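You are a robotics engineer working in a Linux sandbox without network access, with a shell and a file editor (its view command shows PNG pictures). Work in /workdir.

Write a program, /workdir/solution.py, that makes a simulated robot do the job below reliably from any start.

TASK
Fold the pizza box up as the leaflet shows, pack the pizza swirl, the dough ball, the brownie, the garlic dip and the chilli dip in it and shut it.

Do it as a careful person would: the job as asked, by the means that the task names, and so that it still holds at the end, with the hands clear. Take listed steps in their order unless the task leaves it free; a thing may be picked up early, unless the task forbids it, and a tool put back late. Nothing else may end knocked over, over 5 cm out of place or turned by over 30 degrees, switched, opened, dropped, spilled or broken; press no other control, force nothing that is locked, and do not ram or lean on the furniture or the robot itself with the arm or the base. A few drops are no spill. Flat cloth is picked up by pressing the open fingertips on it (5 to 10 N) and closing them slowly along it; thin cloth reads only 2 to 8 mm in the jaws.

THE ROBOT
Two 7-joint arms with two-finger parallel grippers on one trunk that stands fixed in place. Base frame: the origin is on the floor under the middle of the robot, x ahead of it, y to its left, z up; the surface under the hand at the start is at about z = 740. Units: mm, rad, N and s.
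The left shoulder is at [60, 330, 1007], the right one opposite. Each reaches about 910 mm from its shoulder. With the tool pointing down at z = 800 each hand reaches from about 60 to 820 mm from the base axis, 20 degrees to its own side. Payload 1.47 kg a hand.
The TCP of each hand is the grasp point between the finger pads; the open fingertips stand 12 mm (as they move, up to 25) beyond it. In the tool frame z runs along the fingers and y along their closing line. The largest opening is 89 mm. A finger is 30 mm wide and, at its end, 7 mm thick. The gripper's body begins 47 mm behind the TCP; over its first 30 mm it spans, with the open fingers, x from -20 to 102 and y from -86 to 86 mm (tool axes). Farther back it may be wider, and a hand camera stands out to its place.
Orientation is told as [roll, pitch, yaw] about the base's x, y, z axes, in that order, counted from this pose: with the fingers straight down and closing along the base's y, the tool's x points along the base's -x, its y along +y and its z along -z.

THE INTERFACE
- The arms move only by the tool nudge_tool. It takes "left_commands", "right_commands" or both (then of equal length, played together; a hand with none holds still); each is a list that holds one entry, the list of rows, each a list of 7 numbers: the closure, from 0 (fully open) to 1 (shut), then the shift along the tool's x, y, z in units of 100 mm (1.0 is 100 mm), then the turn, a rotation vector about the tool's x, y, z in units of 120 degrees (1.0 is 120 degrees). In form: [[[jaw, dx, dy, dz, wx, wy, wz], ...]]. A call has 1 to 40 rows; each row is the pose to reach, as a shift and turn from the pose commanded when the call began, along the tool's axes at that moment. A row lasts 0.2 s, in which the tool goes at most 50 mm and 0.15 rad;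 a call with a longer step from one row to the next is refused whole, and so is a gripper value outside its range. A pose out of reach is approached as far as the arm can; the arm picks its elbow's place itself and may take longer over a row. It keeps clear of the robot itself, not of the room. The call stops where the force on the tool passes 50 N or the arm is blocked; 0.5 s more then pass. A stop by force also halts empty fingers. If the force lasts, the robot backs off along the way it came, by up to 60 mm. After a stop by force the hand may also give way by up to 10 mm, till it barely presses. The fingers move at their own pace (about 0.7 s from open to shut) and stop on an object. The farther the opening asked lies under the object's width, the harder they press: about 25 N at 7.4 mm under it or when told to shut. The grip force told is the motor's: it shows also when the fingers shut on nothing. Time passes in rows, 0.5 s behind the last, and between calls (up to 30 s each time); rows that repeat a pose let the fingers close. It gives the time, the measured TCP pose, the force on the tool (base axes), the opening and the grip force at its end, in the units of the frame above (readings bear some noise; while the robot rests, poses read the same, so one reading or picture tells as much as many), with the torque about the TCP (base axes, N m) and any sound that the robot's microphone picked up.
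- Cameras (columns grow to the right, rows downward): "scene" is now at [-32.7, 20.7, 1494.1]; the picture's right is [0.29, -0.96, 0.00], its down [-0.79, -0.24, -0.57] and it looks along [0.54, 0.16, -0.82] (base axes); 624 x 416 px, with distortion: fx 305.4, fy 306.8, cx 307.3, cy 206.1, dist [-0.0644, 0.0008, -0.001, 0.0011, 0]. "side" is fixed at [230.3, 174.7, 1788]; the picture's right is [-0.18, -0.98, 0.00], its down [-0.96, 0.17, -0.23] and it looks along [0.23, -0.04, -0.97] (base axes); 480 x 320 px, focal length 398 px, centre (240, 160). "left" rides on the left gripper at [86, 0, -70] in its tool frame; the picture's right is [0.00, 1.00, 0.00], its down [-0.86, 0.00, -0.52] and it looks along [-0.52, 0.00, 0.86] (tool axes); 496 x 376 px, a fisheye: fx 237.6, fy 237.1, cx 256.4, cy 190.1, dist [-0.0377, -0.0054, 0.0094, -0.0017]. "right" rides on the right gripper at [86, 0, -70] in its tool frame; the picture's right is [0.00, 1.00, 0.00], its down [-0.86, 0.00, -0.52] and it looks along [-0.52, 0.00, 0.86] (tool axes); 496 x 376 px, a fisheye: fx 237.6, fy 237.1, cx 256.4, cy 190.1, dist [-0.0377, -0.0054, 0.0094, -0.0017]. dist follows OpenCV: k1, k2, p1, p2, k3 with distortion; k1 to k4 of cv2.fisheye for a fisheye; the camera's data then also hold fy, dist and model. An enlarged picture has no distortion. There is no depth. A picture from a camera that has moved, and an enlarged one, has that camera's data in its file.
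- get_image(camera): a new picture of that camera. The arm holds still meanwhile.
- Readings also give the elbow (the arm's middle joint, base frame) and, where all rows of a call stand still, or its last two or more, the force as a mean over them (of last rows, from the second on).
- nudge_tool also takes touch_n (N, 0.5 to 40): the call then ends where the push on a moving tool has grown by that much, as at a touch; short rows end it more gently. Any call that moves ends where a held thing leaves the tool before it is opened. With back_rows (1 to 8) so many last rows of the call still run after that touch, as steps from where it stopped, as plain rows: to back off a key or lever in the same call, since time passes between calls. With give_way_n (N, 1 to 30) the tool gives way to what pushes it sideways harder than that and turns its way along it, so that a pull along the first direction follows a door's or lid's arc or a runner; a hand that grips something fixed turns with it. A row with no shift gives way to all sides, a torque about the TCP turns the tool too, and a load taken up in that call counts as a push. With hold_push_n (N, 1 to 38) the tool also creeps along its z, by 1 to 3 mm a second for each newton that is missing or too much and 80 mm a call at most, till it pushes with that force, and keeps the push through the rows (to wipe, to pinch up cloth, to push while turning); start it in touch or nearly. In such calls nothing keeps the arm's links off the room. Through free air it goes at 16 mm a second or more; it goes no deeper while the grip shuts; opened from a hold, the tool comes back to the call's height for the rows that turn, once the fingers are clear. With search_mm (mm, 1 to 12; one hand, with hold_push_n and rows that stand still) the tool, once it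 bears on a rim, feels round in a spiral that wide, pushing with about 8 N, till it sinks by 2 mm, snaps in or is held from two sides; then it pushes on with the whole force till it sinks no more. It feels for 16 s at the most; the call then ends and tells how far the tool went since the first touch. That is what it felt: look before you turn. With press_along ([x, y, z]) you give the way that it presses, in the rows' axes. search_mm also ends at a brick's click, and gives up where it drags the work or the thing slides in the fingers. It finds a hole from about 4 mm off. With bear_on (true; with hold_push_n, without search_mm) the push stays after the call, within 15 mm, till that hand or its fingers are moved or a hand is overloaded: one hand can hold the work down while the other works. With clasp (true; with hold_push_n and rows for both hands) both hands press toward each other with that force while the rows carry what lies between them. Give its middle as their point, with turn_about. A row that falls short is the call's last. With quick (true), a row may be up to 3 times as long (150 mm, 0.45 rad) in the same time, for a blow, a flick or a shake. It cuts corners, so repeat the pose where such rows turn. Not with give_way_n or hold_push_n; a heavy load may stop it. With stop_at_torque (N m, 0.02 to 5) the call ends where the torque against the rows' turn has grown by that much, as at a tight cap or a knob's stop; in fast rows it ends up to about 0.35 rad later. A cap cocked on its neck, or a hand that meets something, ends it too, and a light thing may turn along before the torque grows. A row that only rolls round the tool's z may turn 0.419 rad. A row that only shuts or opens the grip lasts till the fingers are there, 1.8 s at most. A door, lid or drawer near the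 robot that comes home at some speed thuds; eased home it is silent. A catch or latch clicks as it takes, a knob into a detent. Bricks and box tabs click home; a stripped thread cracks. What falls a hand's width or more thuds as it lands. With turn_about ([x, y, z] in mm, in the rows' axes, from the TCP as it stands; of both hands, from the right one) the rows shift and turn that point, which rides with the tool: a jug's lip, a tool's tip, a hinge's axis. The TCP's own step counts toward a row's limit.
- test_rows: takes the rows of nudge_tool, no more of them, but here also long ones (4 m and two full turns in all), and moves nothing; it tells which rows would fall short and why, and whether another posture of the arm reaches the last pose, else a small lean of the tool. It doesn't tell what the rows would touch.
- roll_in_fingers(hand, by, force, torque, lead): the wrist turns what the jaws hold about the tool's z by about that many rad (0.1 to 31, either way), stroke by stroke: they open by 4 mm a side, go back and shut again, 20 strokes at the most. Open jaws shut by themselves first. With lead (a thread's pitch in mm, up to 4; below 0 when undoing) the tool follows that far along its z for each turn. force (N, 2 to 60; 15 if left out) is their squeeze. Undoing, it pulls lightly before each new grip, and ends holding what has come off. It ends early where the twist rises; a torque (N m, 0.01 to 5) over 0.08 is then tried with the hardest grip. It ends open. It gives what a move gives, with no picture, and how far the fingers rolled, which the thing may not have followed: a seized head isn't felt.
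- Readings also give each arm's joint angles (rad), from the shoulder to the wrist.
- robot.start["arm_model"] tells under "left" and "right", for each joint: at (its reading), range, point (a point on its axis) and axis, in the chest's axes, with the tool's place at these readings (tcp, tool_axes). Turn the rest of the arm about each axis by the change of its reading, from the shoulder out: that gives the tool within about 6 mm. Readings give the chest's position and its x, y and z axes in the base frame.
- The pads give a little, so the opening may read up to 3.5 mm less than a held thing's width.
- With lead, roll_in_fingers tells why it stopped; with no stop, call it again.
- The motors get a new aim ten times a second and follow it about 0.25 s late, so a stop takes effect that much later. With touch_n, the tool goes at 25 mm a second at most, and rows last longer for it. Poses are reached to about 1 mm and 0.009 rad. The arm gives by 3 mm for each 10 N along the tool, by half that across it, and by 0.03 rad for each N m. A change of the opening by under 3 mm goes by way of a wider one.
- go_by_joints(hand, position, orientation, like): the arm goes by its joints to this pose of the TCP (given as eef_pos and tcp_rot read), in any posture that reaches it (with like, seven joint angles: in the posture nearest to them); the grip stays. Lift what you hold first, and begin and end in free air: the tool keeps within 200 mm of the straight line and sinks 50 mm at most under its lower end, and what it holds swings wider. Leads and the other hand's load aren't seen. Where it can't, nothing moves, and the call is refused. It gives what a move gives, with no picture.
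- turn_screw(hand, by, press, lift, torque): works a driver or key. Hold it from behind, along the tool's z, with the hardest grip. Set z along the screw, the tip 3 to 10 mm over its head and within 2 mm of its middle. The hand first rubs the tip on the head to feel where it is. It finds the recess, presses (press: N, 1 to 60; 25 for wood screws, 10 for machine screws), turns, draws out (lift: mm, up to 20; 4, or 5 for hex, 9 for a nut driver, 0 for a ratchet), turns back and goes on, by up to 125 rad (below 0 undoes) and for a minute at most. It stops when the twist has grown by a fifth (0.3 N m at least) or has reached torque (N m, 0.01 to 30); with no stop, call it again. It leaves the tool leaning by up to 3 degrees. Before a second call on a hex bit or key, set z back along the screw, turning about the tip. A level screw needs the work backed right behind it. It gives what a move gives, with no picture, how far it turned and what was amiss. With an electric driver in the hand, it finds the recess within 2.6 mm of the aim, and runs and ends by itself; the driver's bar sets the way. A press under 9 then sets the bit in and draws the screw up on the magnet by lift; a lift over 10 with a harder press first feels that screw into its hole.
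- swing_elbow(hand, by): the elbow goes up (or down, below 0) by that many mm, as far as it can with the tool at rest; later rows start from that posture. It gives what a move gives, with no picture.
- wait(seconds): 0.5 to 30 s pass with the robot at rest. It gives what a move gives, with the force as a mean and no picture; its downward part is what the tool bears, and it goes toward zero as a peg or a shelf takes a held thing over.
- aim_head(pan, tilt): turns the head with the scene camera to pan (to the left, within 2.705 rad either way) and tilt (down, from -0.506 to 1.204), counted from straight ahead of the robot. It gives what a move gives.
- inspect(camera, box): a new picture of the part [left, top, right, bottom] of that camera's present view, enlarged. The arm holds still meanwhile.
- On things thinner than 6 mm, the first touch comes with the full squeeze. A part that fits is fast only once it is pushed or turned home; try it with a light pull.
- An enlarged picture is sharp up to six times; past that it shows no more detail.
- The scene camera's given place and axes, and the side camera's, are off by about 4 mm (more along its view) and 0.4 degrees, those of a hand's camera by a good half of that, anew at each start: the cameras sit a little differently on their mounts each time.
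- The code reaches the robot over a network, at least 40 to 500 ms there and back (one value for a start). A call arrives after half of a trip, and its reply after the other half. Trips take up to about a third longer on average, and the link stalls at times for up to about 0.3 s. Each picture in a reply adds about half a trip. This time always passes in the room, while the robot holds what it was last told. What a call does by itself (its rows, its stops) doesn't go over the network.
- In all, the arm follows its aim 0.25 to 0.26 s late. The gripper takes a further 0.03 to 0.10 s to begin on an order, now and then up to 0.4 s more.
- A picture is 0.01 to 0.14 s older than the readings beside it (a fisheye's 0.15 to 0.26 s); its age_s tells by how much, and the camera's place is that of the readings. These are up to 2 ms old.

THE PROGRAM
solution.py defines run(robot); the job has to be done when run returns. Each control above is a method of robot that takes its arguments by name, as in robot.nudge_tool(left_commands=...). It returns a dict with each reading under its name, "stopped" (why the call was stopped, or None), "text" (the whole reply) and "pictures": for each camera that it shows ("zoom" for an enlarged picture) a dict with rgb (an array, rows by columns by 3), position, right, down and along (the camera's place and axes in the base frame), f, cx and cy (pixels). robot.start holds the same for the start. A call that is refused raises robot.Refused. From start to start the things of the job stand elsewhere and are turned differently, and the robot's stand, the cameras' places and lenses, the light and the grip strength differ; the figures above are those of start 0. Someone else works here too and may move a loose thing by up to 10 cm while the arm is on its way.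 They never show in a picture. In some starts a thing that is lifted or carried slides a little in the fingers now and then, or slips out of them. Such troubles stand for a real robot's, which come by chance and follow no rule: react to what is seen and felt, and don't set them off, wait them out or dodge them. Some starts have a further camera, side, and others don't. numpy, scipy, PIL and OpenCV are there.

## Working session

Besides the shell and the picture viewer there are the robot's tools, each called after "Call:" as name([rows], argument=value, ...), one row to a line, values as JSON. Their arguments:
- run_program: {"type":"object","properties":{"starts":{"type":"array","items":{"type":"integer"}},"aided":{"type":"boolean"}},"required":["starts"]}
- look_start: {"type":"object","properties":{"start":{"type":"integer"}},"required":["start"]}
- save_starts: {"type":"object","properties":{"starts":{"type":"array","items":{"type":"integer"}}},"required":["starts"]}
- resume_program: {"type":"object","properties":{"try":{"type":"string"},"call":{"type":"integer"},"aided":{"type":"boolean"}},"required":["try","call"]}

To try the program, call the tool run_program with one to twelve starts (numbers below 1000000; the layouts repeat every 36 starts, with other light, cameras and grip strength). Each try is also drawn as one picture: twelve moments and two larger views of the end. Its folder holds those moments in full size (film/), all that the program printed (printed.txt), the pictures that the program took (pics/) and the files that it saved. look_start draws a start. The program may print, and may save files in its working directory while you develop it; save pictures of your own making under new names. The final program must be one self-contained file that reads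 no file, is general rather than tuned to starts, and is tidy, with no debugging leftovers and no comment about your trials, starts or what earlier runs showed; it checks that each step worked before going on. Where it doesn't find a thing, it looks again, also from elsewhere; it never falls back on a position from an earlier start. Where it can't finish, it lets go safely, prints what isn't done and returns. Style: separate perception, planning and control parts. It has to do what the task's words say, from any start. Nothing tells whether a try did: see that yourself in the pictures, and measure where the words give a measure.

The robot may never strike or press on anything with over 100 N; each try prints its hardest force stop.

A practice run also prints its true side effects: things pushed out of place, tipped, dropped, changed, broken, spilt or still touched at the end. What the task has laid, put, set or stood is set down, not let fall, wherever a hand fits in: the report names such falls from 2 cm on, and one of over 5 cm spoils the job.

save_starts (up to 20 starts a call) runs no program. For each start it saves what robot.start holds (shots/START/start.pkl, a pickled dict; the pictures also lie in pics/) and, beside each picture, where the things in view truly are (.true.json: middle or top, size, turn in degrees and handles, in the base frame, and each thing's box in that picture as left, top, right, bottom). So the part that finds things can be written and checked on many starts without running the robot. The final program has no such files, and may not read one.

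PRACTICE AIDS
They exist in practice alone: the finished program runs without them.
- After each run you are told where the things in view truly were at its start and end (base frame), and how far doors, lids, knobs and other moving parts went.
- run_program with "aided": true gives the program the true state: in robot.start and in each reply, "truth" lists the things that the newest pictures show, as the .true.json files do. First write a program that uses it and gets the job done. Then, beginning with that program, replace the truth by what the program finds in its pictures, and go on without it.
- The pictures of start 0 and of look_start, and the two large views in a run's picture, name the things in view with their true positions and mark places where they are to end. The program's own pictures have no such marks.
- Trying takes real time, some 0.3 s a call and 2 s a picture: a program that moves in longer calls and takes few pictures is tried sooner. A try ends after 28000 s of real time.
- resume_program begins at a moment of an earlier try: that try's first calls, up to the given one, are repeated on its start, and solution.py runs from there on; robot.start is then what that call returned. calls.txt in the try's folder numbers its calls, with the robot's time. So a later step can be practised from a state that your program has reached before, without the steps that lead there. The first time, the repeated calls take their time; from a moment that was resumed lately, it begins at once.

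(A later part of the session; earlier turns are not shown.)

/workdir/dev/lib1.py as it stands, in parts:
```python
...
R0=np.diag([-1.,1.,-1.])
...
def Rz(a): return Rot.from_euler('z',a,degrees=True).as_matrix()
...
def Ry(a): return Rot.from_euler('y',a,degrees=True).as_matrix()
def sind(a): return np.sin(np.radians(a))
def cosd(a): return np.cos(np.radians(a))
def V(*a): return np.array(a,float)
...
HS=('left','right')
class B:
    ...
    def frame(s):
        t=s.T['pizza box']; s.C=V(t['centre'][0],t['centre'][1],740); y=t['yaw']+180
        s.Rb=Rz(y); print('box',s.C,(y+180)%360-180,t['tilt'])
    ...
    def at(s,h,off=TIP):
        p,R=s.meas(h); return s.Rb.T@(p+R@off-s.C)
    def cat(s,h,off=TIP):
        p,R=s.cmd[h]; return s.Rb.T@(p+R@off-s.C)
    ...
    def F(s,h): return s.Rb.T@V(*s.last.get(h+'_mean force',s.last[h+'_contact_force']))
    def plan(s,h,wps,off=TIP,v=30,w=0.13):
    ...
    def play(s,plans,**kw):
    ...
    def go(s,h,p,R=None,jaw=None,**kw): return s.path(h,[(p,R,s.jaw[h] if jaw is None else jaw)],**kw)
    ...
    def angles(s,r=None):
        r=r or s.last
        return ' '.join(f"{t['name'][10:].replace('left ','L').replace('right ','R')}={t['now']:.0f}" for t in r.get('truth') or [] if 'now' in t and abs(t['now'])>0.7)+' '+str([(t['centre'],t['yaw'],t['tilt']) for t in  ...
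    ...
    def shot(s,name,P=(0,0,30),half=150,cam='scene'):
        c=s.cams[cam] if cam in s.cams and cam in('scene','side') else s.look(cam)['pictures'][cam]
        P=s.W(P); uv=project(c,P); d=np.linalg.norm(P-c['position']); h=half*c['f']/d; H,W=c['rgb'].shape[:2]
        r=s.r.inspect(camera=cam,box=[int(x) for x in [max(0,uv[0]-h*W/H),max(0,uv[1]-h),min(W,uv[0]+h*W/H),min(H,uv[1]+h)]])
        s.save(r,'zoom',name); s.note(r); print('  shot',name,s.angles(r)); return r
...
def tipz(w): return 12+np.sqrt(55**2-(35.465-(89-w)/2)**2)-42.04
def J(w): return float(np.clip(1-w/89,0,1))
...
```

```bash
cd /workdir; ls; ls runs; cat dev/lib1.py; echo ------; cat dev/e1.py
```

```text
dev
geo.py
lay0.png
lay1.png
leaf.png
pics
rect.png
runs
sheet_scene0.png
sheet_scene1.png
sheet_side0.png
sheet_side1.png
shots
solution.py
start0
summ.py
v.png
003_start27
004_start24
005_start24
006_start20
007_start20
008_start20
009_start20
010_start20
011_start20
012_start20
013_start20
014_start20
015_start30
016_start30
017_start30
import numpy as np, cv2, pickle, time
from scipy.spatial.transform import Rotation as Rot, Slerp
from PIL import Image
np.set_printoptions(precision=1,suppress=True,linewidth=200)
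R0=np.diag([-1.,1.,-1.])
def rpy2R(r): return Rot.from_euler('xyz',r).as_matrix()@R0
def R2rpy(R): return Rot.from_matrix(R@R0.T).as_euler('xyz')
def Rz(a): return Rot.from_euler('z',a,degrees=True).as_matrix()
def Rx(a): return Rot.from_euler('x',a,degrees=True).as_matrix()
def Ry(a): return Rot.from_euler('y',a,degrees=True).as_matrix()
def sind(a): return np.sin(np.radians(a))
def cosd(a): return np.cos(np.radians(a))
def V(*a): return np.array(a,float)
TIP=V(0,0,24.5)
HS=('left','right')
class B:
    def __init__(s,robot):
        s.r=robot; s.last=robot.start; s.cmd={}
        for h in HS: s.sync(h)
        s.jaw={h:(1. if robot.start[h+'_width']<2 else 1-robot.start[h+'_width']/89) for h in HS}
        s.C=V(0,0,740); s.Rb=np.eye(3); s.T={}; s.cams={}
        s.note(robot.start)
    def note(s,r):
        for t in r.get('truth') or []: s.T[t['name'].replace('pizza box ','')]=t
        for k,p in (r.get('pictures') or {}).items(): s.cams[k]=p
    def frame(s):
        t=s.T['pizza box']; s.C=V(t['centre'][0],t['centre'][1],740); y=t['yaw']+180
        s.Rb=Rz(y); print('box',s.C,(y+180)%360-180,t['tilt'])
    def meas(s,h): return V(*s.last[h+'_eef_pos']),rpy2R(s.last[h+'_tcp_rot'])
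    def sync(s,h): s.cmd[h]=s.meas(h)
    def W(s,p): return s.C+s.Rb@V(*p)
    def at(s,h,off=TIP):
        p,R=s.meas(h); return s.Rb.T@(p+R@off-s.C)
    def cat(s,h,off=TIP):
        p,R=s.cmd[h]; return s.Rb.T@(p+R@off-s.C)
    def ori(s,h): return s.Rb.T@s.cmd[h][1]
    def F(s,h): return s.Rb.T@V(*s.last.get(h+'_mean force',s.last[h+'_contact_force']))
    def plan(s,h,wps,off=TIP,v=30,w=0.13):
        p0,Ra=s.cmd[h]; q0=p0+Ra@off; j=s.jaw[h]; out=[]
        for wp in wps:
            q=s.W(wp[0]) if wp[0] is not None else q0; R=s.Rb@wp[1] if len(wp)>1 and wp[1] is not None else Ra
            if len(wp)>2: j=wp[2]
            rv=Rot.from_matrix(Ra.T@R).as_rotvec()
            n=max(1,int(np.ceil(max(np.linalg.norm(q-q0)/v,np.linalg.norm(rv)/w)-1e-6)))
            for i in range(1,n+1):
                Ri=Ra@Rot.from_rotvec(rv*i/n).as_matrix(); out.append((q0+(q-q0)*i/n-Ri@off,Ri,j))
            q0,Ra=q,R
        return out
    def play(s,plans,**kw):
        n=max(len(p) for p in plans.values())
        plans={h:p+[p[-1]]*(n-len(p)) for h,p in plans.items()}
        i=0
        while i<n:
            k=min(40,n-i)
            for h,pl in plans.items():
                for m in range(k):
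                    if np.linalg.norm(Rot.from_matrix(s.cmd[h][1].T@pl[i+m][1]).as_rotvec())>2.6: k=m;break
            a={}
            for h,pl in plans.items():
                p0,Ra=s.cmd[h]
                a[h+'_commands']=[[[float(j),*(Ra.T@(p-p0)/100),*(Rot.from_matrix(Ra.T@R).as_rotvec()/np.radians(120))] for p,R,j in pl[i:i+k]]]
            r=s.r.nudge_tool(**a,**kw); s.last=r; s.note(r)
            for h,pl in plans.items():
                old=s.cmd[h]
                s.cmd[h]=pl[i+k-1][:2]; s.jaw[h]=pl[i+k-1][2]
                e=np.linalg.norm(s.meas(h)[0]-s.cmd[h][0])
                if r['stopped'] and 'row\'s line' in r['stopped']:
                    seq=[old]+[x[:2] for x in pl[i:i+k]]; m=s.meas(h)[0]; best=None
                    for (pa,Ra),(pb,Rb) in zip(seq,seq[1:]):
                        d=pb-pa; t=np.clip((m-pa)@d/max(d@d,1e-9),0,1); e=np.linalg.norm(pa+t*d-m)
                        if best is None or e<best[0]: best=(e,pa+t*d,Ra@Rot.from_rotvec(t*Rot.from_matrix(Ra.T@Rb).as_rotvec()).as_matrix())
                    s.cmd[h]=best[1:]
                elif r['stopped'] or 'hold_push_n' in kw: s.sync(h)
                elif e>12: print('  !! off by',h,round(e,1),[l for l in r['text'].split('\n') if ':' not in l[:32] and 'allow a turn' not in l]); s.sync(h)
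            if r['stopped']:
                if 'touch_n' not in kw: print('  !! stopped',r['stopped'])
                return r
            i+=k
        return r
    def path(s,h,wps,off=TIP,v=30,w=0.13,**kw): return s.play({h:s.plan(h,wps,off,v,w)},**kw)
    def go(s,h,p,R=None,jaw=None,**kw): return s.path(h,[(p,R,s.jaw[h] if jaw is None else jaw)],**kw)
    def look(s,cam='scene'):
        r=s.r.get_image(camera=cam); s.note(r); return r
    def angles(s,r=None):
        r=r or s.last
        return ' '.join(f"{t['name'][10:].replace('left ','L').replace('right ','R')}={t['now']:.0f}" for t in r.get('truth') or [] if 'now' in t and abs(t['now'])>0.7)+' '+str([(t['centre'],t['yaw'],t['tilt']) for t in r.get('truth') or [] if t['name']=='pizza box'])
    def st(s,tag,h,off=TIP):
        print(f"{tag} t={s.last['t']} {h[0]} at",s.at(h,off),'cmd',s.cat(h,off),'F',s.F(h),'|',s.angles())
    def save(s,r,cam,name):
        p=r['pictures'][cam]; Image.fromarray(p['rgb']).save(name+'.png')
    def shot(s,name,P=(0,0,30),half=150,cam='scene'):
        c=s.cams[cam] if cam in s.cams and cam in('scene','side') else s.look(cam)['pictures'][cam]
        P=s.W(P); uv=project(c,P); d=np.linalg.norm(P-c['position']); h=half*c['f']/d; H,W=c['rgb'].shape[:2]
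        r=s.r.inspect(camera=cam,box=[int(x) for x in [max(0,uv[0]-h*W/H),max(0,uv[1]-h),min(W,uv[0]+h*W/H),min(H,uv[1]+h)]])
        s.save(r,'zoom',name); s.note(r); print('  shot',name,s.angles(r)); return r
def project(c,P):
    P=np.asarray(P,float)-c['position']; x=P@c['right']; y=P@c['down']; z=P@c['along']
    m=c.get('model'); fy=c.get('fy',c['f'])
    if m=='fisheye':
        r=np.hypot(x,y); t=np.arctan2(r,z); k=c['dist']; td=t*(1+k[0]*t**2+k[1]*t**4+k[2]*t**6+k[3]*t**8); sc=td/np.maximum(r,1e-9); u,v=x*sc,y*sc
    else:
        u,v=x/z,y/z
        if m=='radial':
            k1,k2,p1,p2,k3=c['dist']; r2=u*u+v*v; f=1+k1*r2+k2*r2**2+k3*r2**3
            u,v=u*f+2*p1*u*v+p2*(r2+2*u*u),v*f+p1*(r2+2*v*v)+2*p2*u*v
    return np.stack([c['f']*u+c['cx'],fy*v+c['cy']],-1)
def tipz(w): return 12+np.sqrt(55**2-(35.465-(89-w)/2)**2)-42.04
def J(w): return float(np.clip(1-w/89,0,1))
def raw(b,h,poses):
    "poses: (tcp in box frame,R in box frame,w)"
    return [(b.W(p),b.Rb@R,J(w)) for p,R,w in poses]
------
def run(robot):
    b=B(robot); b.frame()
    Y=-20
    S={'left':1,'right':-1}
    R={h:Ry(2*S[h])@Rz(-90)@R0 for h in HS}
    E={h:V(0,-7*S[h],24.5) for h in HS}
    def both(wps,v=3,**kw): return b.play({h:b.plan(h,[((S[h]*x,Y,z+dz[h]),R[h],1) for x,z in wps],E[h],v) for h in HS},**kw)
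    def st(tag): print(tag,b.last['t'],*[x for h in HS for x in(h[0],b.at(h,E[h]),b.F(h))],b.angles())
    dz={h:0 for h in HS}
    b.go('right',(-155,Y-60,150),R['right'],1,off=E['right'])
    b.shot('s0',(0,0,0),130,'side')
    b.go('left',(120,Y+100,250),R['left'],1,off=E['left'])
    both([(153,12)],30); st('above')
    for h in HS:
        b.go(h,(S[h]*153,Y,-5),off=E[h],touch_n=3,v=2); dz[h]=b.cat(h,E[h])[2]
    st('table'); print(dz)
    both([(150,-4),(146,-4),(146,-4)],2); st('146')
    both([(140,-4)]*3,2); st('140')
    both([(135,-4)]*3,2); st('135')
    both([(131,-2)]*3,2); st('131')
    both([(130,4)]*3,2); st('clasp')
    if b.F('left')[0]<4: b.shot('s1',(0,0,20),150); return
    for a,d in [(10,15),(17,15),(25,13),(35,10),(45,8),(60,5)]:
        both([(91.5+53*cosd(a)-d,53*sind(a)-1)]*3,2); st(f'a{a}')
    b.shot('s2',(0,0,20),150)
    both([(108,38)]*3,3); st('slide')
    both([(92,38)]*3,3); st('90')
    b.shot('s3',(0,0,20),150)
    both([(125,36)]*3,4); st('back')
    b.last=robot.wait(seconds=10); st('wait')
    both([(80,36)]*3,4); st('over')
    both([(115,36)]*3,4); st('back')
    both([(68,32)]*3,4); st('over')
    b.shot('s4',(0,0,20),150)
    both([(115,36)]*3,4); st('back')
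    b.last=robot.wait(seconds=10); st('wait')
    b.last=robot.wait(seconds=30); st('wait')
    b.shot('s5',(0,0,20),150)
```

View /workdir/start0/pics/000_scene.png

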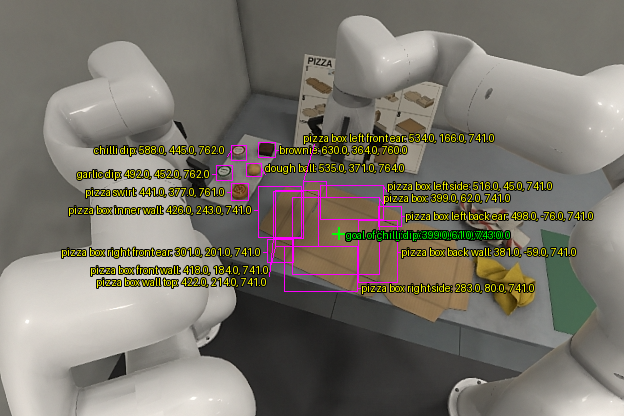

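View /workdir/leaf.png

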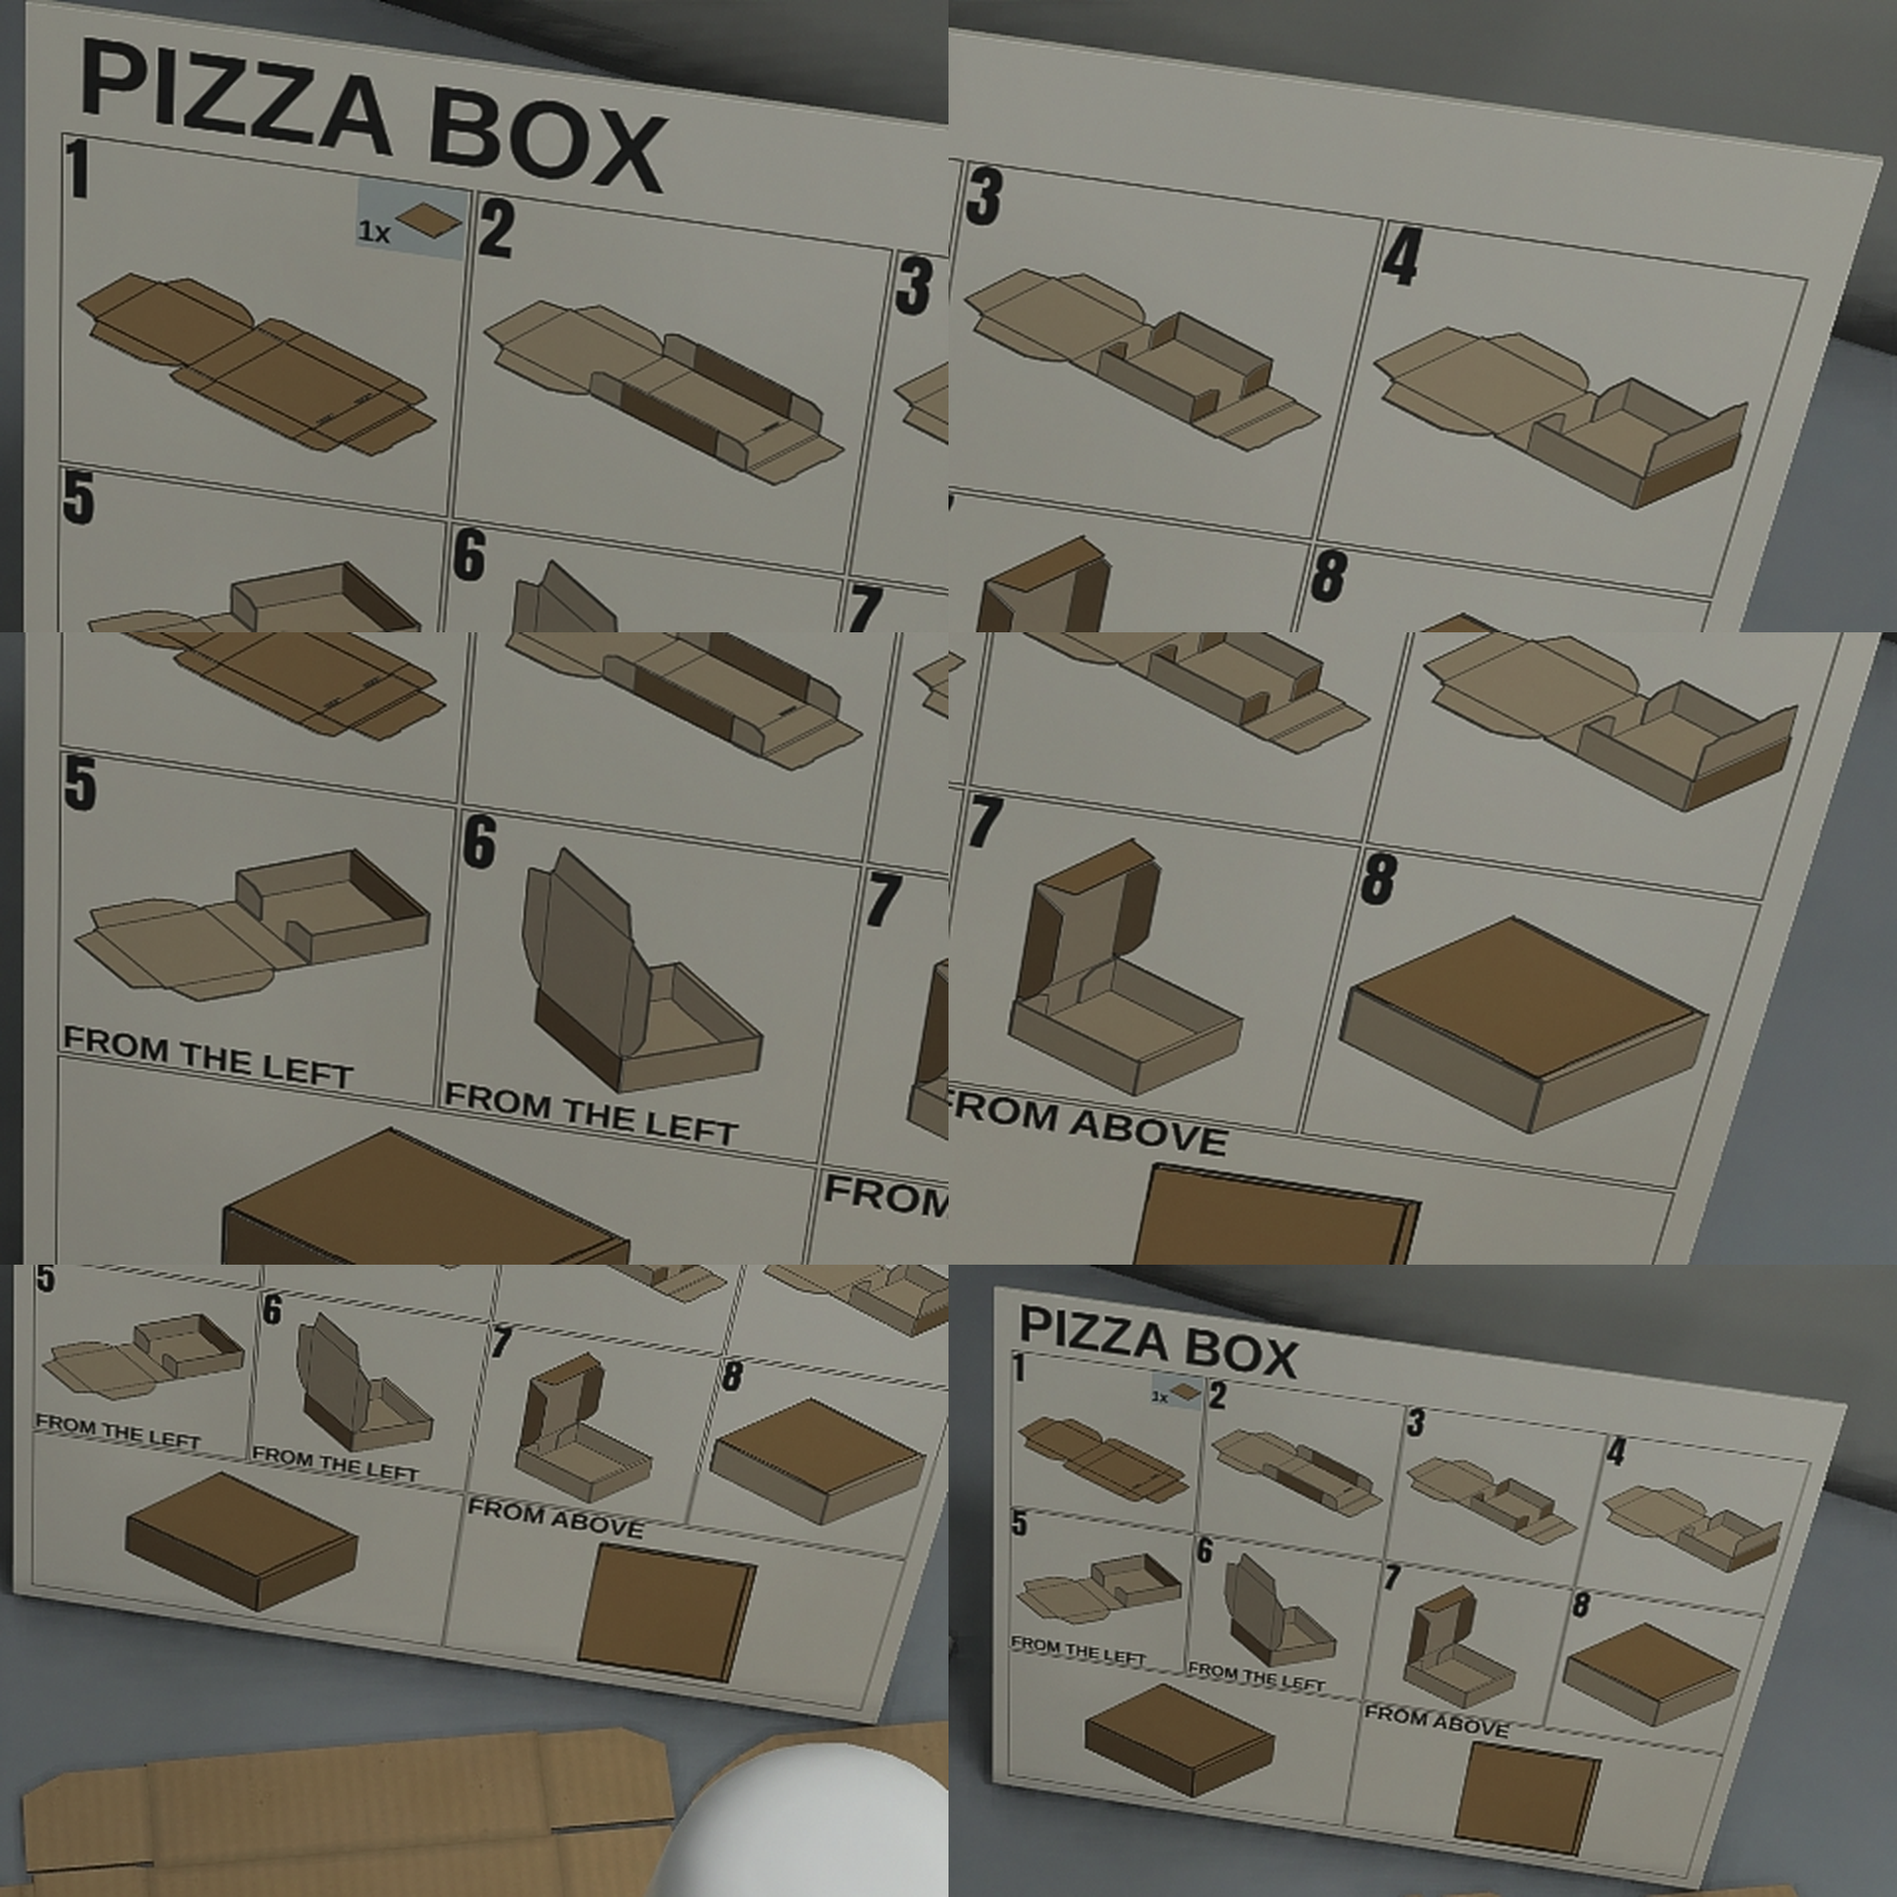

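```bash
cd /workdir; cat runs/017_start30/printed.txt; ls runs/017_start30 runs/017_start30/*/; cat runs/015_start30/printed.txt; cat shots/0/pics/000_scene.true.json | head -c 3000
```

```text
box [369. 121. 740.] 18.0 0
  shot s0  [([369.0, 121.0, 741.0], -162.0, 0)]
above 8.7 l [153.8 -20.2  10. ] [ 0.2 -0.6  0.8] r [-153.   -20.1   12.2] [-1.   0.6  0.2]  [([369.0, 121.0, 741.0], -162.0, 0)]
table 13.3 l [153.1 -19.6   0.3] [-0.8  0.2 -0.1] r [-153.4  -20.1    0.2] [-0.8  0.1  0.3]  [([369.0, 121.0, 741.0], -162.0, 0)]
{'left': np.float64(0.25922121494966177), 'right': np.float64(0.15922121494963903)}
146 15.2 l [148.8 -19.8   0.1] [3.  0.4 4.3] r [-149.6  -19.     0. ] [-8.  -2.  11.9]  [([369.0, 121.0, 741.0], -162.0, 0)]
140 17.0 l [143.7 -20.3   0.2] [3.9 0.8 4.6] r [-143.2  -18.2    0.2] [-7.4  0.5 11.5]  [([369.0, 121.0, 742.0], -162.0, 0)]
135 18.7 l [142.5 -19.6  -0. ] [ 9.3 -0.1  2.3] r [-142.9  -18.1    0.1] [-14.9  -1.   13.5]  [([369.0, 121.0, 741.0], -161.0, 0)]
  !! stopped stopped in row 5 (left hand): the force on the tool passed its limit at 50 N (the readings are from after the stop); the commanded pose is now the measured one
131 20.5 l [140.8 -18.4   3.1] [13.6 -0.3  2.6] r [-141.4  -19.3   -0.1] [-20.   -0.3  11.2]  [([376.0, 124.0, 742.0], -162.0, 0)]
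clasp 23.0 l [131.  -20.2   3.1] [1.2 0.5 3.1] r [-130.5  -19.     4. ] [-0.3 -0.2  0.3]  [([372.0, 121.0, 742.0], -161.0, 0)]
  shot s1  [([372.0, 121.0, 742.0], -161.0, 0)]
runs/017_start30:
calls.txt
film
film.png
pics
printed.txt
s0.png
s1.png
solution.py

runs/017_start30/film/:
00_0s.png
01_0s.png
02_6s.png
03_6s.png
04_6s.png
05_13s.png
06_13s.png
07_19s.png
08_19s.png
09_19s.png
10_23s.png
11_23s.png

runs/017_start30/pics/:
000_left.json
000_left.png
000_right.json
000_right.png
000_scene.json
000_scene.png
000_side.json
000_side.png
002_zoom.json
002_zoom.png
015_zoom.json
015_zoom.png
box [369. 121. 740.] 18.0 0
  shot s0  [([369.0, 121.0, 741.0], -162.0, 0)]
above 8.6 l [153.9 -19.4  10.3] [-0.  -0.4  0.6] r [-153.1  -19.5   11.9] [-0.9  0.6  0.2]  [([369.0, 121.0, 741.0], -162.0, 0)]
table 13.2 l [152.9 -19.6   0.2] [0.5 0.3 1. ] r [-153.5  -19.1    0.1] [-1.6  0.4  0.7]  [([369.0, 121.0, 741.0], -162.0, 0)]
{'left': np.float64(0.25922121494966177), 'right': np.float64(0.15922121494963903)}
clasp 15.8 l [142.9 -20.3   0.1] [ 2.8 -0.5  0.8] r [-143.9  -19.4    0.1] [-5.6 -0.8  5. ]  [([368.0, 121.0, 741.0], -162.0, 0)]
lift 18.3 l [142.8 -19.7  13.4] [ 4.1 -0.2  0.2] r [-143.8  -20.3   11.4] [-3.9  0.  -0.4] back wall=-2 [([368.0, 121.0, 754.0], -161.0, 0)]
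  shot s1 back wall=-2 [([368.0, 121.0, 754.0], -161.0, 0)]
a20 20.5 l [143.  -19.3  22. ] [ 7.6 -0.   0. ] r [-142.7  -19.6   17.8] [-8.3 -0.1 -0.3] back wall=-2 [([369.0, 121.0, 761.0], -161.0, 1)]
a30 22.5 l [142.3 -18.9  30. ] [13.1 -0.2 -0.3] r [-142.   -19.8   24.8] [-12.5  -0.1  -0.5] Rside=2 Lside=2 back wall=-2 [([369.0, 122.0, 767.0], -161.0, 1)]
a45 24.6 l [125.6 -20.1  38.2] [ 0.2  0.2 -0. ] r [-125.9  -19.1   39.4] [-0.5 -0.2  0.1] Rside=11 Lside=3 [([358.0, 117.0, 742.0], -162.0, 0)]
a60 26.7 l [116.6 -20.4  47.1] [ 0.4  0.1 -0.1] r [-115.8  -19.9   47.2] [-0.2 -0.2 -0.1] Rside=11 Lside=3 [([358.0, 117.0, 742.0], -162.0, 0)]
  shot s2 Rside=11 Lside=3 [([358.0, 117.0, 742.0], -162.0, 0)]
slide 29.2 l [110.4 -19.7  38.3] [-0.   0.1  0.1] r [-110.   -20.    38.1] [-0.   0.4 -0.2] Rside=11 Lside=3 [([358.0, 117.0, 742.0], -162.0, 0)]
90 31.5 l [ 93.7 -19.6  37.8] [ 0.1 -0.1 -0.4] r [-92.8 -19.4  38.5] [ 0.3 -0.1  0. ] Lside=3 Rside=11 [([358.0, 117.0, 742.0], -162.0, 0)]
  shot s3 Lside=3 Rside=11 [([358.0, 117.0, 742.0], -162.0, 0)]
back 36.0 l [134.7 -19.4  38.1] [ 0.1 -0.1  0. ] r [-134.6  -19.2   38.5] [-0.1 -0.1  0.2] Rside=11 Lside=3 [([358.0, 117.0, 742.0], -162.0, 0)]
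wait 46.7 l [134.8 -19.4  38.1] [-0.   0.  -0.1] r [-134.6  -19.2   38.5] [-0.  -0.1 -0. ] Rside=11 Lside=3 [([358.0, 117.0, 742.0], -162.0, 0)]
over 52.1 l [ 75.1 -19.8  36.7] [-0.2 -0.2 -0.1] r [-75.5 -19.5  36.8] [ 0.  -0.2 -0.1] Lside=3 Rside=11 [([358.0, 117.0, 742.0], -162.0, 0)]
back 57.4 l [134.7 -20.   37.9] [ 0.   0.1 -0.3] r [-134.8  -19.9   38.2] [-0.1  0.1 -0.2] Rside=11 Lside=3 [([358.0, 117.0, 742.0], -162.0, 0)]
wait 68.1 l [134.7 -20.   38. ] [ 0.   0.  -0.1] r [-134.8  -19.8   38.1] [-0.  0.  0.] Rside=11 Lside=3 [([358.0, 117.0, 742.0], -162.0, 0)]
  shot s4 Rside=11 Lside=3 [([358.0, 117.0, 742.0], -162.0, 0)]
{"time_s": 0.0, "things": [{"name": "pizza box", "centre": [399.0, 62.0, 741.0], "size": [183.0, 193.0, 3.0], "yaw": 172.0, "tilt": 0, "foot_top_z": [740.0, 743.0], "box": [292, 197, 379, 274]}, {"name": "pizza swirl", "centre": [441.0, 377.0, 761.0], "size": [53.0, 53.0, 23.0], "yaw": 86.0, "tilt": 0, "foot_top_z": [750.0, 773.0], "box": [231, 183, 248, 200]}, {"name": "pizza box inside", "top": [399.0, 61.0, 743.0], "size": [156.0, 156.0], "yaw": 172.0}, {"name": "dough ball", "centre": [535.0, 371.0, 764.0], "size": [46.0, 46.0, 29.0], "yaw": 126.0, "tilt": 0, "foot_top_z": [750.0, 779.0], "box": [246, 163, 261, 176]}, {"name": "brownie", "centre": [630.0, 364.0, 760.0], "size": [48.0, 42.0, 21.0], "yaw": 94.0, "tilt": 0, "foot_top_z": [750.0, 771.0], "box": [258, 142, 275, 157]}, {"name": "garlic dip", "centre": [492.0, 452.0, 762.0], "size": [47.0, 47.0, 24.0], "yaw": -94.0, "tilt": 0, "foot_top_z": [750.0, 774.0], "box": [216, 165, 232, 180]}, {"name": "chilli dip", "centre": [588.0, 445.0, 762.0], "size": [47.0, 47.0, 24.0], "yaw": -74.0, "tilt": 0, "foot_top_z": [750.0, 774.0], "box": [231, 145, 246, 160]}, {"name": "pizza box left side",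 "centre": [516.0, 45.0, 741.0], "moves": "turns", "axis": [-0.15, -0.99, 0.0], "pivot": [490.0, 49.0, 741.0], "now": 0.0, "shut_open": [90.0, 0.0], "box": [320, 185, 383, 219]}, {"name": "pizza box front wall", "centre": [418.0, 184.0, 741.0], "moves": "turns", "axis": [0.99, -0.15, 0.0], "pivot": [414.0, 158.0, 741.0], "now": -0.0, "shut_open": [90.0, 0.0], "box": [275, 190, 318, 246]}, {"name": "pizza box left front ear", "centre": [534.0, 166.0, 741.0], "handles": [[527.0, 190.0, 741.0]], "moves": "turns", "axis": [0.99, -0.15, 0.0], "pivot": [531.0, 137.0, 741.0], "now": -0.0, "shut_open": [90.0, 0.0], "box": [303, 181, 326, 197]}, {"name": "pizza box wall top", "centre": [422.0, 214.0, 741.0], "moves": "turns", "axis": [0.99, -0.15, 0.0], "pivot": [422.0, 210.0, 741.0], "now": -0.0, "shut_open": [90.0, 0.0], "box": [273, 191, 303, 238]}, {"name": "pizza box back wall", "centre": [381.0, -59.0, 741.0], "moves": "turns", "axis": [-0.99, 0.15, 0.0], "pivot": [385.0, -33.0, 741.0], "now": -0.0, "shut_open": [90.0, 0.0], "box": [358, 220, 397, 282]}, {"name": "pizza box left back ear", "centre": [498.0, -76.0, 741.0], "handles": [[484.0, -97.0, 741.0]], "moves": "turns", "axis": [-0.99, 0.15, 0.0], "pivot": [503.0, -47.0, 741.0], "now": 0.0, "shut_open": [90.0, 0.0], "box": [378, 206, 401, 226]}, {"name": "pizza box inner wall", "centre": [426.0, 243.0, 741.0], "handles": [[429.0, 261.0, 741.0]], "moves": "turns", "axis": [0.99, -0.15, 0.0], "pivot": [423.0, 217.0, 741.0], "now": -0.0, "shut_open": [90.0, 0.0], "box": [258, 186, 301, 237]}, {"name": "pizza box right side", "centre": [283.0, 80.0, 741.0], "moves": "turns", "axis": [0.15, 0.99, 0.0], "pivot": [309.0, 76.0, 741.0], "now": 0.0, "shut_open": [90.0, 0.0], "box": [284, 246, 357, 291]}, {"name": "pizza box right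 front ear", "centre": [301.0, 201
```

```bash
cd /workdir; cat > dev/e1.py <<'EOF'
def run(robot):
    b=B(robot); b.frame()
    Y=-20; w=40
    S={'left':1,'right':-1}
    RL=lambda h,l:Ry(l*S[h])@Rz(-90)@R0
    E={h:V(0,w/2*S[h],tipz(w)) for h in HS}
    def both(wps,v=3,**kw): return b.play({h:b.plan(h,[((S[h]*x,Y,z+dz[h]),RL(h,l),J(w)) for x,z,l in wps],E[h],v) for h in HS},**kw)
    def st(tag): print(tag,b.last['t'],*[x for h in HS for x in(h[0],b.at(h,E[h]),b.F(h),b.last[h+'_width'])],b.angles())
    dz={h:0 for h in HS}
    b.go('right',(-155,Y-60,150),RL('right',8),J(w),off=E['right'])
    b.shot('s0',(0,0,0),130,'side')
    b.go('left',(120,Y+100,250),RL('left',8),J(w),off=E['left'])
    both([(153,12,8)],30); st('above')
    for h in HS:
        b.go(h,(S[h]*153,Y,-5),off=E[h],touch_n=3,v=2); dz[h]=b.cat(h,E[h])[2]
    st('table'); print(dz)
    both([(150,-2,8),(146,-2,8),(146,-2,8)],2); st('146')
    both([(139,-2,8)]*3,2); st('139')
    both([(138,8,8)]*3,2); st('lift')
    for d in(12,16,19,22): both([(144.4-d,8,8)]*3,2); st(f'd{d}')
    for a,d,l in [(15,20,8),(20,18,8),(25,16,10),(32,13,12),(40,11,15),(50,8,18),(60,6,22)]:
        both([(91.5+53*cosd(a)-d,53*sind(a)-2,l)]*3,2); st(f'a{a}')
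    b.shot('s2',(0,0,20),150); b.shot('s0',(0,0,0),130,'side')
    both([(105,36,25)]*3,3); st('slide')
    both([(125,36,25)]*3,4); st('back')
    both([(90,36,25)]*3,3); st('90')
    both([(115,36,25)]*3,4); st('back')
    b.last=robot.wait(seconds=10); st('wait')
    both([(80,36,25)]*3,4); st('over')
    both([(110,36,25)]*3,4); st('back')
    both([(68,32,25)]*3,4); st('over')
    b.shot('s4',(0,0,20),150); b.shot('s0',(0,0,0),130,'side')
    both([(105,36,25)]*3,4); st('back')
    b.last=robot.wait(seconds=10); st('wait')
    b.last=robot.wait(seconds=30); st('wait')
    b.shot('s5',(0,0,20),150)
EOF
cat dev/lib1.py dev/e1.py > solution.py
```

```text
(no output)
```

Call:
run_program(starts=[30], aided=true)

```text
start 30: the program ran to its end; ended at 124 s after 36 calls; force stops 1, the hardest at 51 N; side effects: none; picture: runs/018_start30/film.png
truly, at the start (base frame, mm): pizza box middle [369.0, 121.0, 741.0], turned -162.0 degrees; pizza swirl middle [348.0, 445.0, 761.0], turned 92.0 degrees; pizza box inside top [370.0, 119.0, 743.0], turned -162.0 degrees; dough ball middle [443.0, 448.0, 764.0], turned 132.0 degrees; brownie middle [538.0, 451.0, 760.0], turned 100.0 degrees; garlic dip middle [393.0, 525.0, 762.0], turned -88.0 degrees; chilli dip middle [489.0, 528.0, 762.0], turned -68.0 degrees; pizza box left back ear middle [520.0, 42.0, 741.0], turned to 0.0 degrees (shut 90.0, open 0.0); pizza box left lid wing middle [549.0, -77.0, 741.0], turned to 0.0 degrees (shut 90.0, open 0.0); pizza box inner wall middle [312.0, 294.0, 741.0], turned to -0.0 degrees (shut 90.0, open 0.0); pizza box back wall middle [408.0, 4.0, 741.0], turned to -0.0 degrees (shut 90.0, open 0.0); pizza box lid middle [446.0, -108.0,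 741.0], turned to 0.0 degrees (shut 90.0, open 0.0); pizza box wall top middle [321.0, 266.0, 741.0], turned to -0.0 degrees (shut 90.0, open 0.0); white serving board middle [442.0, 488.0, 745.0], turned -88.0 degrees; pizza box left side middle [481.0, 158.0, 741.0], turned to 0.0 degrees (shut 90.0, open 0.0); pizza box front wall middle [330.0, 238.0, 741.0], turned to -0.0 degrees (shut 90.0, open 0.0)
truly, at the end (base frame, mm): pizza box middle [327.0, 101.0, 741.0], turned -158.0 degrees; pizza swirl middle [348.0, 445.0, 761.0], turned 92.0 degrees; pizza box inside top [328.0, 99.0, 743.0], turned -158.0 degrees; dough ball middle [443.0, 448.0, 764.0], turned 132.0 degrees; brownie middle [538.0, 451.0, 760.0], turned 100.0 degrees; garlic dip middle [393.0, 525.0, 762.0], turned -88.0 degrees; chilli dip middle [489.0, 528.0, 762.0], turned -68.0 degrees; pizza box left side middle [436.0, 146.0, 746.0], turned to 9.8 degrees (shut 90.0, open 0.0); pizza box right side middle [218.0, 56.0, 743.0], turned to 4.0 degrees (shut 90.0, open 0.0); pizza box left back ear middle [483.0, 32.0, 746.0], turned to 0.0 degrees (shut 90.0, open 0.0); pizza box back wall middle [374.0, -13.0, 742.0], turned to 0.1 degrees (shut 90.0, open 0.0); pizza box right back ear middle [265.0, -57.0, 743.0], turned to 0.0 degrees (shut 90.0, open 0.0); pizza box front wall middle [281.0, 215.0, 742.0], turned to 0.0 degrees (shut 90.0, open 0.0); pizza box right front ear middle [172.0, 170.0, 743.0], turned to 0.1 degrees (shut 90.0, open 0.0); pizza box left front ear middle [390.0, 259.0, 746.0], turned to -0.0 degrees (shut 90.0, open 0.0); pizza box wall top middle [269.0, 243.0, 742.0], turned to -0.0 degrees (shut 90.0, open 0.0)
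truly, parts that move: pizza box left back ear turns from 90 (shut) to 0 (open) degrees: 0 at the start, 0 to 0 on the way, 0 at the end; pizza box left lid wing turns from 90 (shut) to 0 (open) degrees: 0 at the start, 0 to 0 on the way, 0 at the end; pizza box inner wall turns from 90 (shut) to 0 (open) degrees: -0 at the start, -0 to -0 on the way, -0 at the end; pizza box back wall turns from 90 (shut) to 0 (open) degrees: -0 at the start, -1.3 to 0.1 on the way, 0.1 at the end; pizza box lid turns from 90 (shut) to 0 (open) degrees: 0 at the start, 0 to 0 on the way, 0 at the end; pizza box wall top turns from 90 (shut) to 0 (open) degrees: -0 at the start, -0 to -0 on the way, -0 at the end; pizza box left side turns from 90 (shut) to 0 (open) degrees: 0 at the start, 0 to 30.7 on the way, 9.8 at the end; pizza box front wall turns from 90 (shut) to 0 (open) degrees: -0 at the start, -0 to 0.6 on the way, 0 at the end
[([327.0, 101.0, 741.0], -158.0, 0)]
a40 43.7 l [120.4 -20.2  32.4] [-0.1  0.2 -0.1] 40.4 r [-121.   -19.5   32.6] [-0.1 -0.  -0.1] 40.4 Lside=10 Rside=4 [([327.0, 101.0, 741.0], -158.0, 0)]
a50 45.6 l [117.2 -19.6  38.2] [-0.   0.  -0.3] 40.4 r [-118.   -20.7   39.2] [-0.1  0.   0.2] 40.4 Lside=10 Rside=4 [([327.0, 101.0, 741.0], -158.0, 0)]
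a60 47.6 l [111.6 -20.   44.6] [-0.  -0.1  0.1] 40.4 r [-113.   -19.9   45.4] [ 0.2 -0.1 -0.2] 40.4 Lside=10 Rside=4 [([327.0, 101.0, 741.0], -158.0, 0)]
  shot s2 Lside=10 Rside=4 [([327.0, 101.0, 741.0], -158.0, 0)]
  shot s0 Lside=10 Rside=4 [([327.0, 101.0, 741.0], -158.0, 0)]
slide 50.5 l [105.4 -19.7  36.8] [ 0.1 -0.1  0.3] 40.4 r [-106.3  -19.5   36.2] [ 0.  -0.1  0.2] 40.4 Lside=10 Rside=4 [([327.0, 101.0, 741.0], -158.0, 0)]
back 52.6 l [124.8 -20.5  36. ] [-0.2  0.1  0. ] 40.4 r [-125.9  -19.9   37.1] [-0.2 -0.4 -0.1] 40.4 Lside=10 Rside=4 [([327.0, 101.0, 741.0], -158.0, 0)]
90 56.1 l [ 90.7 -19.3  36.6] [-0.2  0.   0.2] 40.4 r [-90.8 -20.   36.8] [-0.2  0.3  0.1] 40.4 Lside=10 Rside=4 [([327.0, 101.0, 741.0], -158.0, 0)]
back 58.7 l [115.7 -19.8  37.5] [-0.2 -0.3 -0.2] 40.4 r [-116.3  -19.5   36.5] [-0.1 -0.2  0. ] 40.4 Lside=10 Rside=4 [([327.0, 101.0, 741.0], -158.0, 0)]
wait 69.5 l [115.8 -19.8  37.6] [-0.  0.  0.] 40.4 r [-116.2  -19.5   36.5] [-0. -0.  0.] 40.4 Lside=10 Rside=4 [([327.0, 101.0, 741.0], -158.0, 0)]
over 72.5 l [ 79.6 -19.9  37.4] [-0.   0.4  0.3] 40.4 r [-81.  -20.   36.7] [-0.1 -0.1  0.4] 40.4 Lside=10 Rside=4 [([327.0, 101.0, 741.0], -158.0, 0)]
back 75.2 l [109.4 -19.9  36. ] [ 0.3 -0.   0.1] 40.4 r [-110.4  -20.2   36.9] [ 0.1  0.3 -0.4] 40.4 Lside=10 Rside=4 [([327.0, 101.0, 741.0], -158.0, 0)]
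over 78.5 l [ 68.6 -19.6  33.3] [ 0.2  0.3 -0.2] 40.4 r [-68.8 -20.6  32.6] [ 0.  -0.2 -0.1] 40.4 Lside=10 Rside=4 [([327.0, 101.0, 741.0], -158.0, 0)]
  shot s4 Lside=10 Rside=4 [([327.0, 101.0, 741.0], -158.0, 0)]
  shot s0 Lside=10 Rside=4 [([327.0, 101.0, 741.0], -158.0, 0)]
back 82.6 l [104.8 -19.7  37. ] [ 0.3 -0.1 -0.1] 40.4 r [-106.4  -19.1   37.2] [0.  0.3 0. ] 40.4 Lside=10 Rside=4 [([327.0, 101.0, 741.0], -158.0, 0)]
wait 93.3 l [104.7 -19.7  37. ] [-0.1 -0.   0.1] 40.4 r [-106.3  -19.1   37.2] [-0. -0. -0.] 40.4 Lside=10 Rside=4 [([327.0, 101.0, 741.0], -158.0, 0)]
wait 124.0 l [104.8 -19.7  37. ] [-0.   0.  -0.1] 40.4 r [-106.3  -19.1   37.2] [ 0. -0.  0.] 40.4 Lside=10 Rside=4 [([327.0, 101.0, 741.0], -158.0, 0)]
  shot s5 Lside=10 Rside=4 [([327.0, 101.0, 741.0], -158.0, 0)]
```

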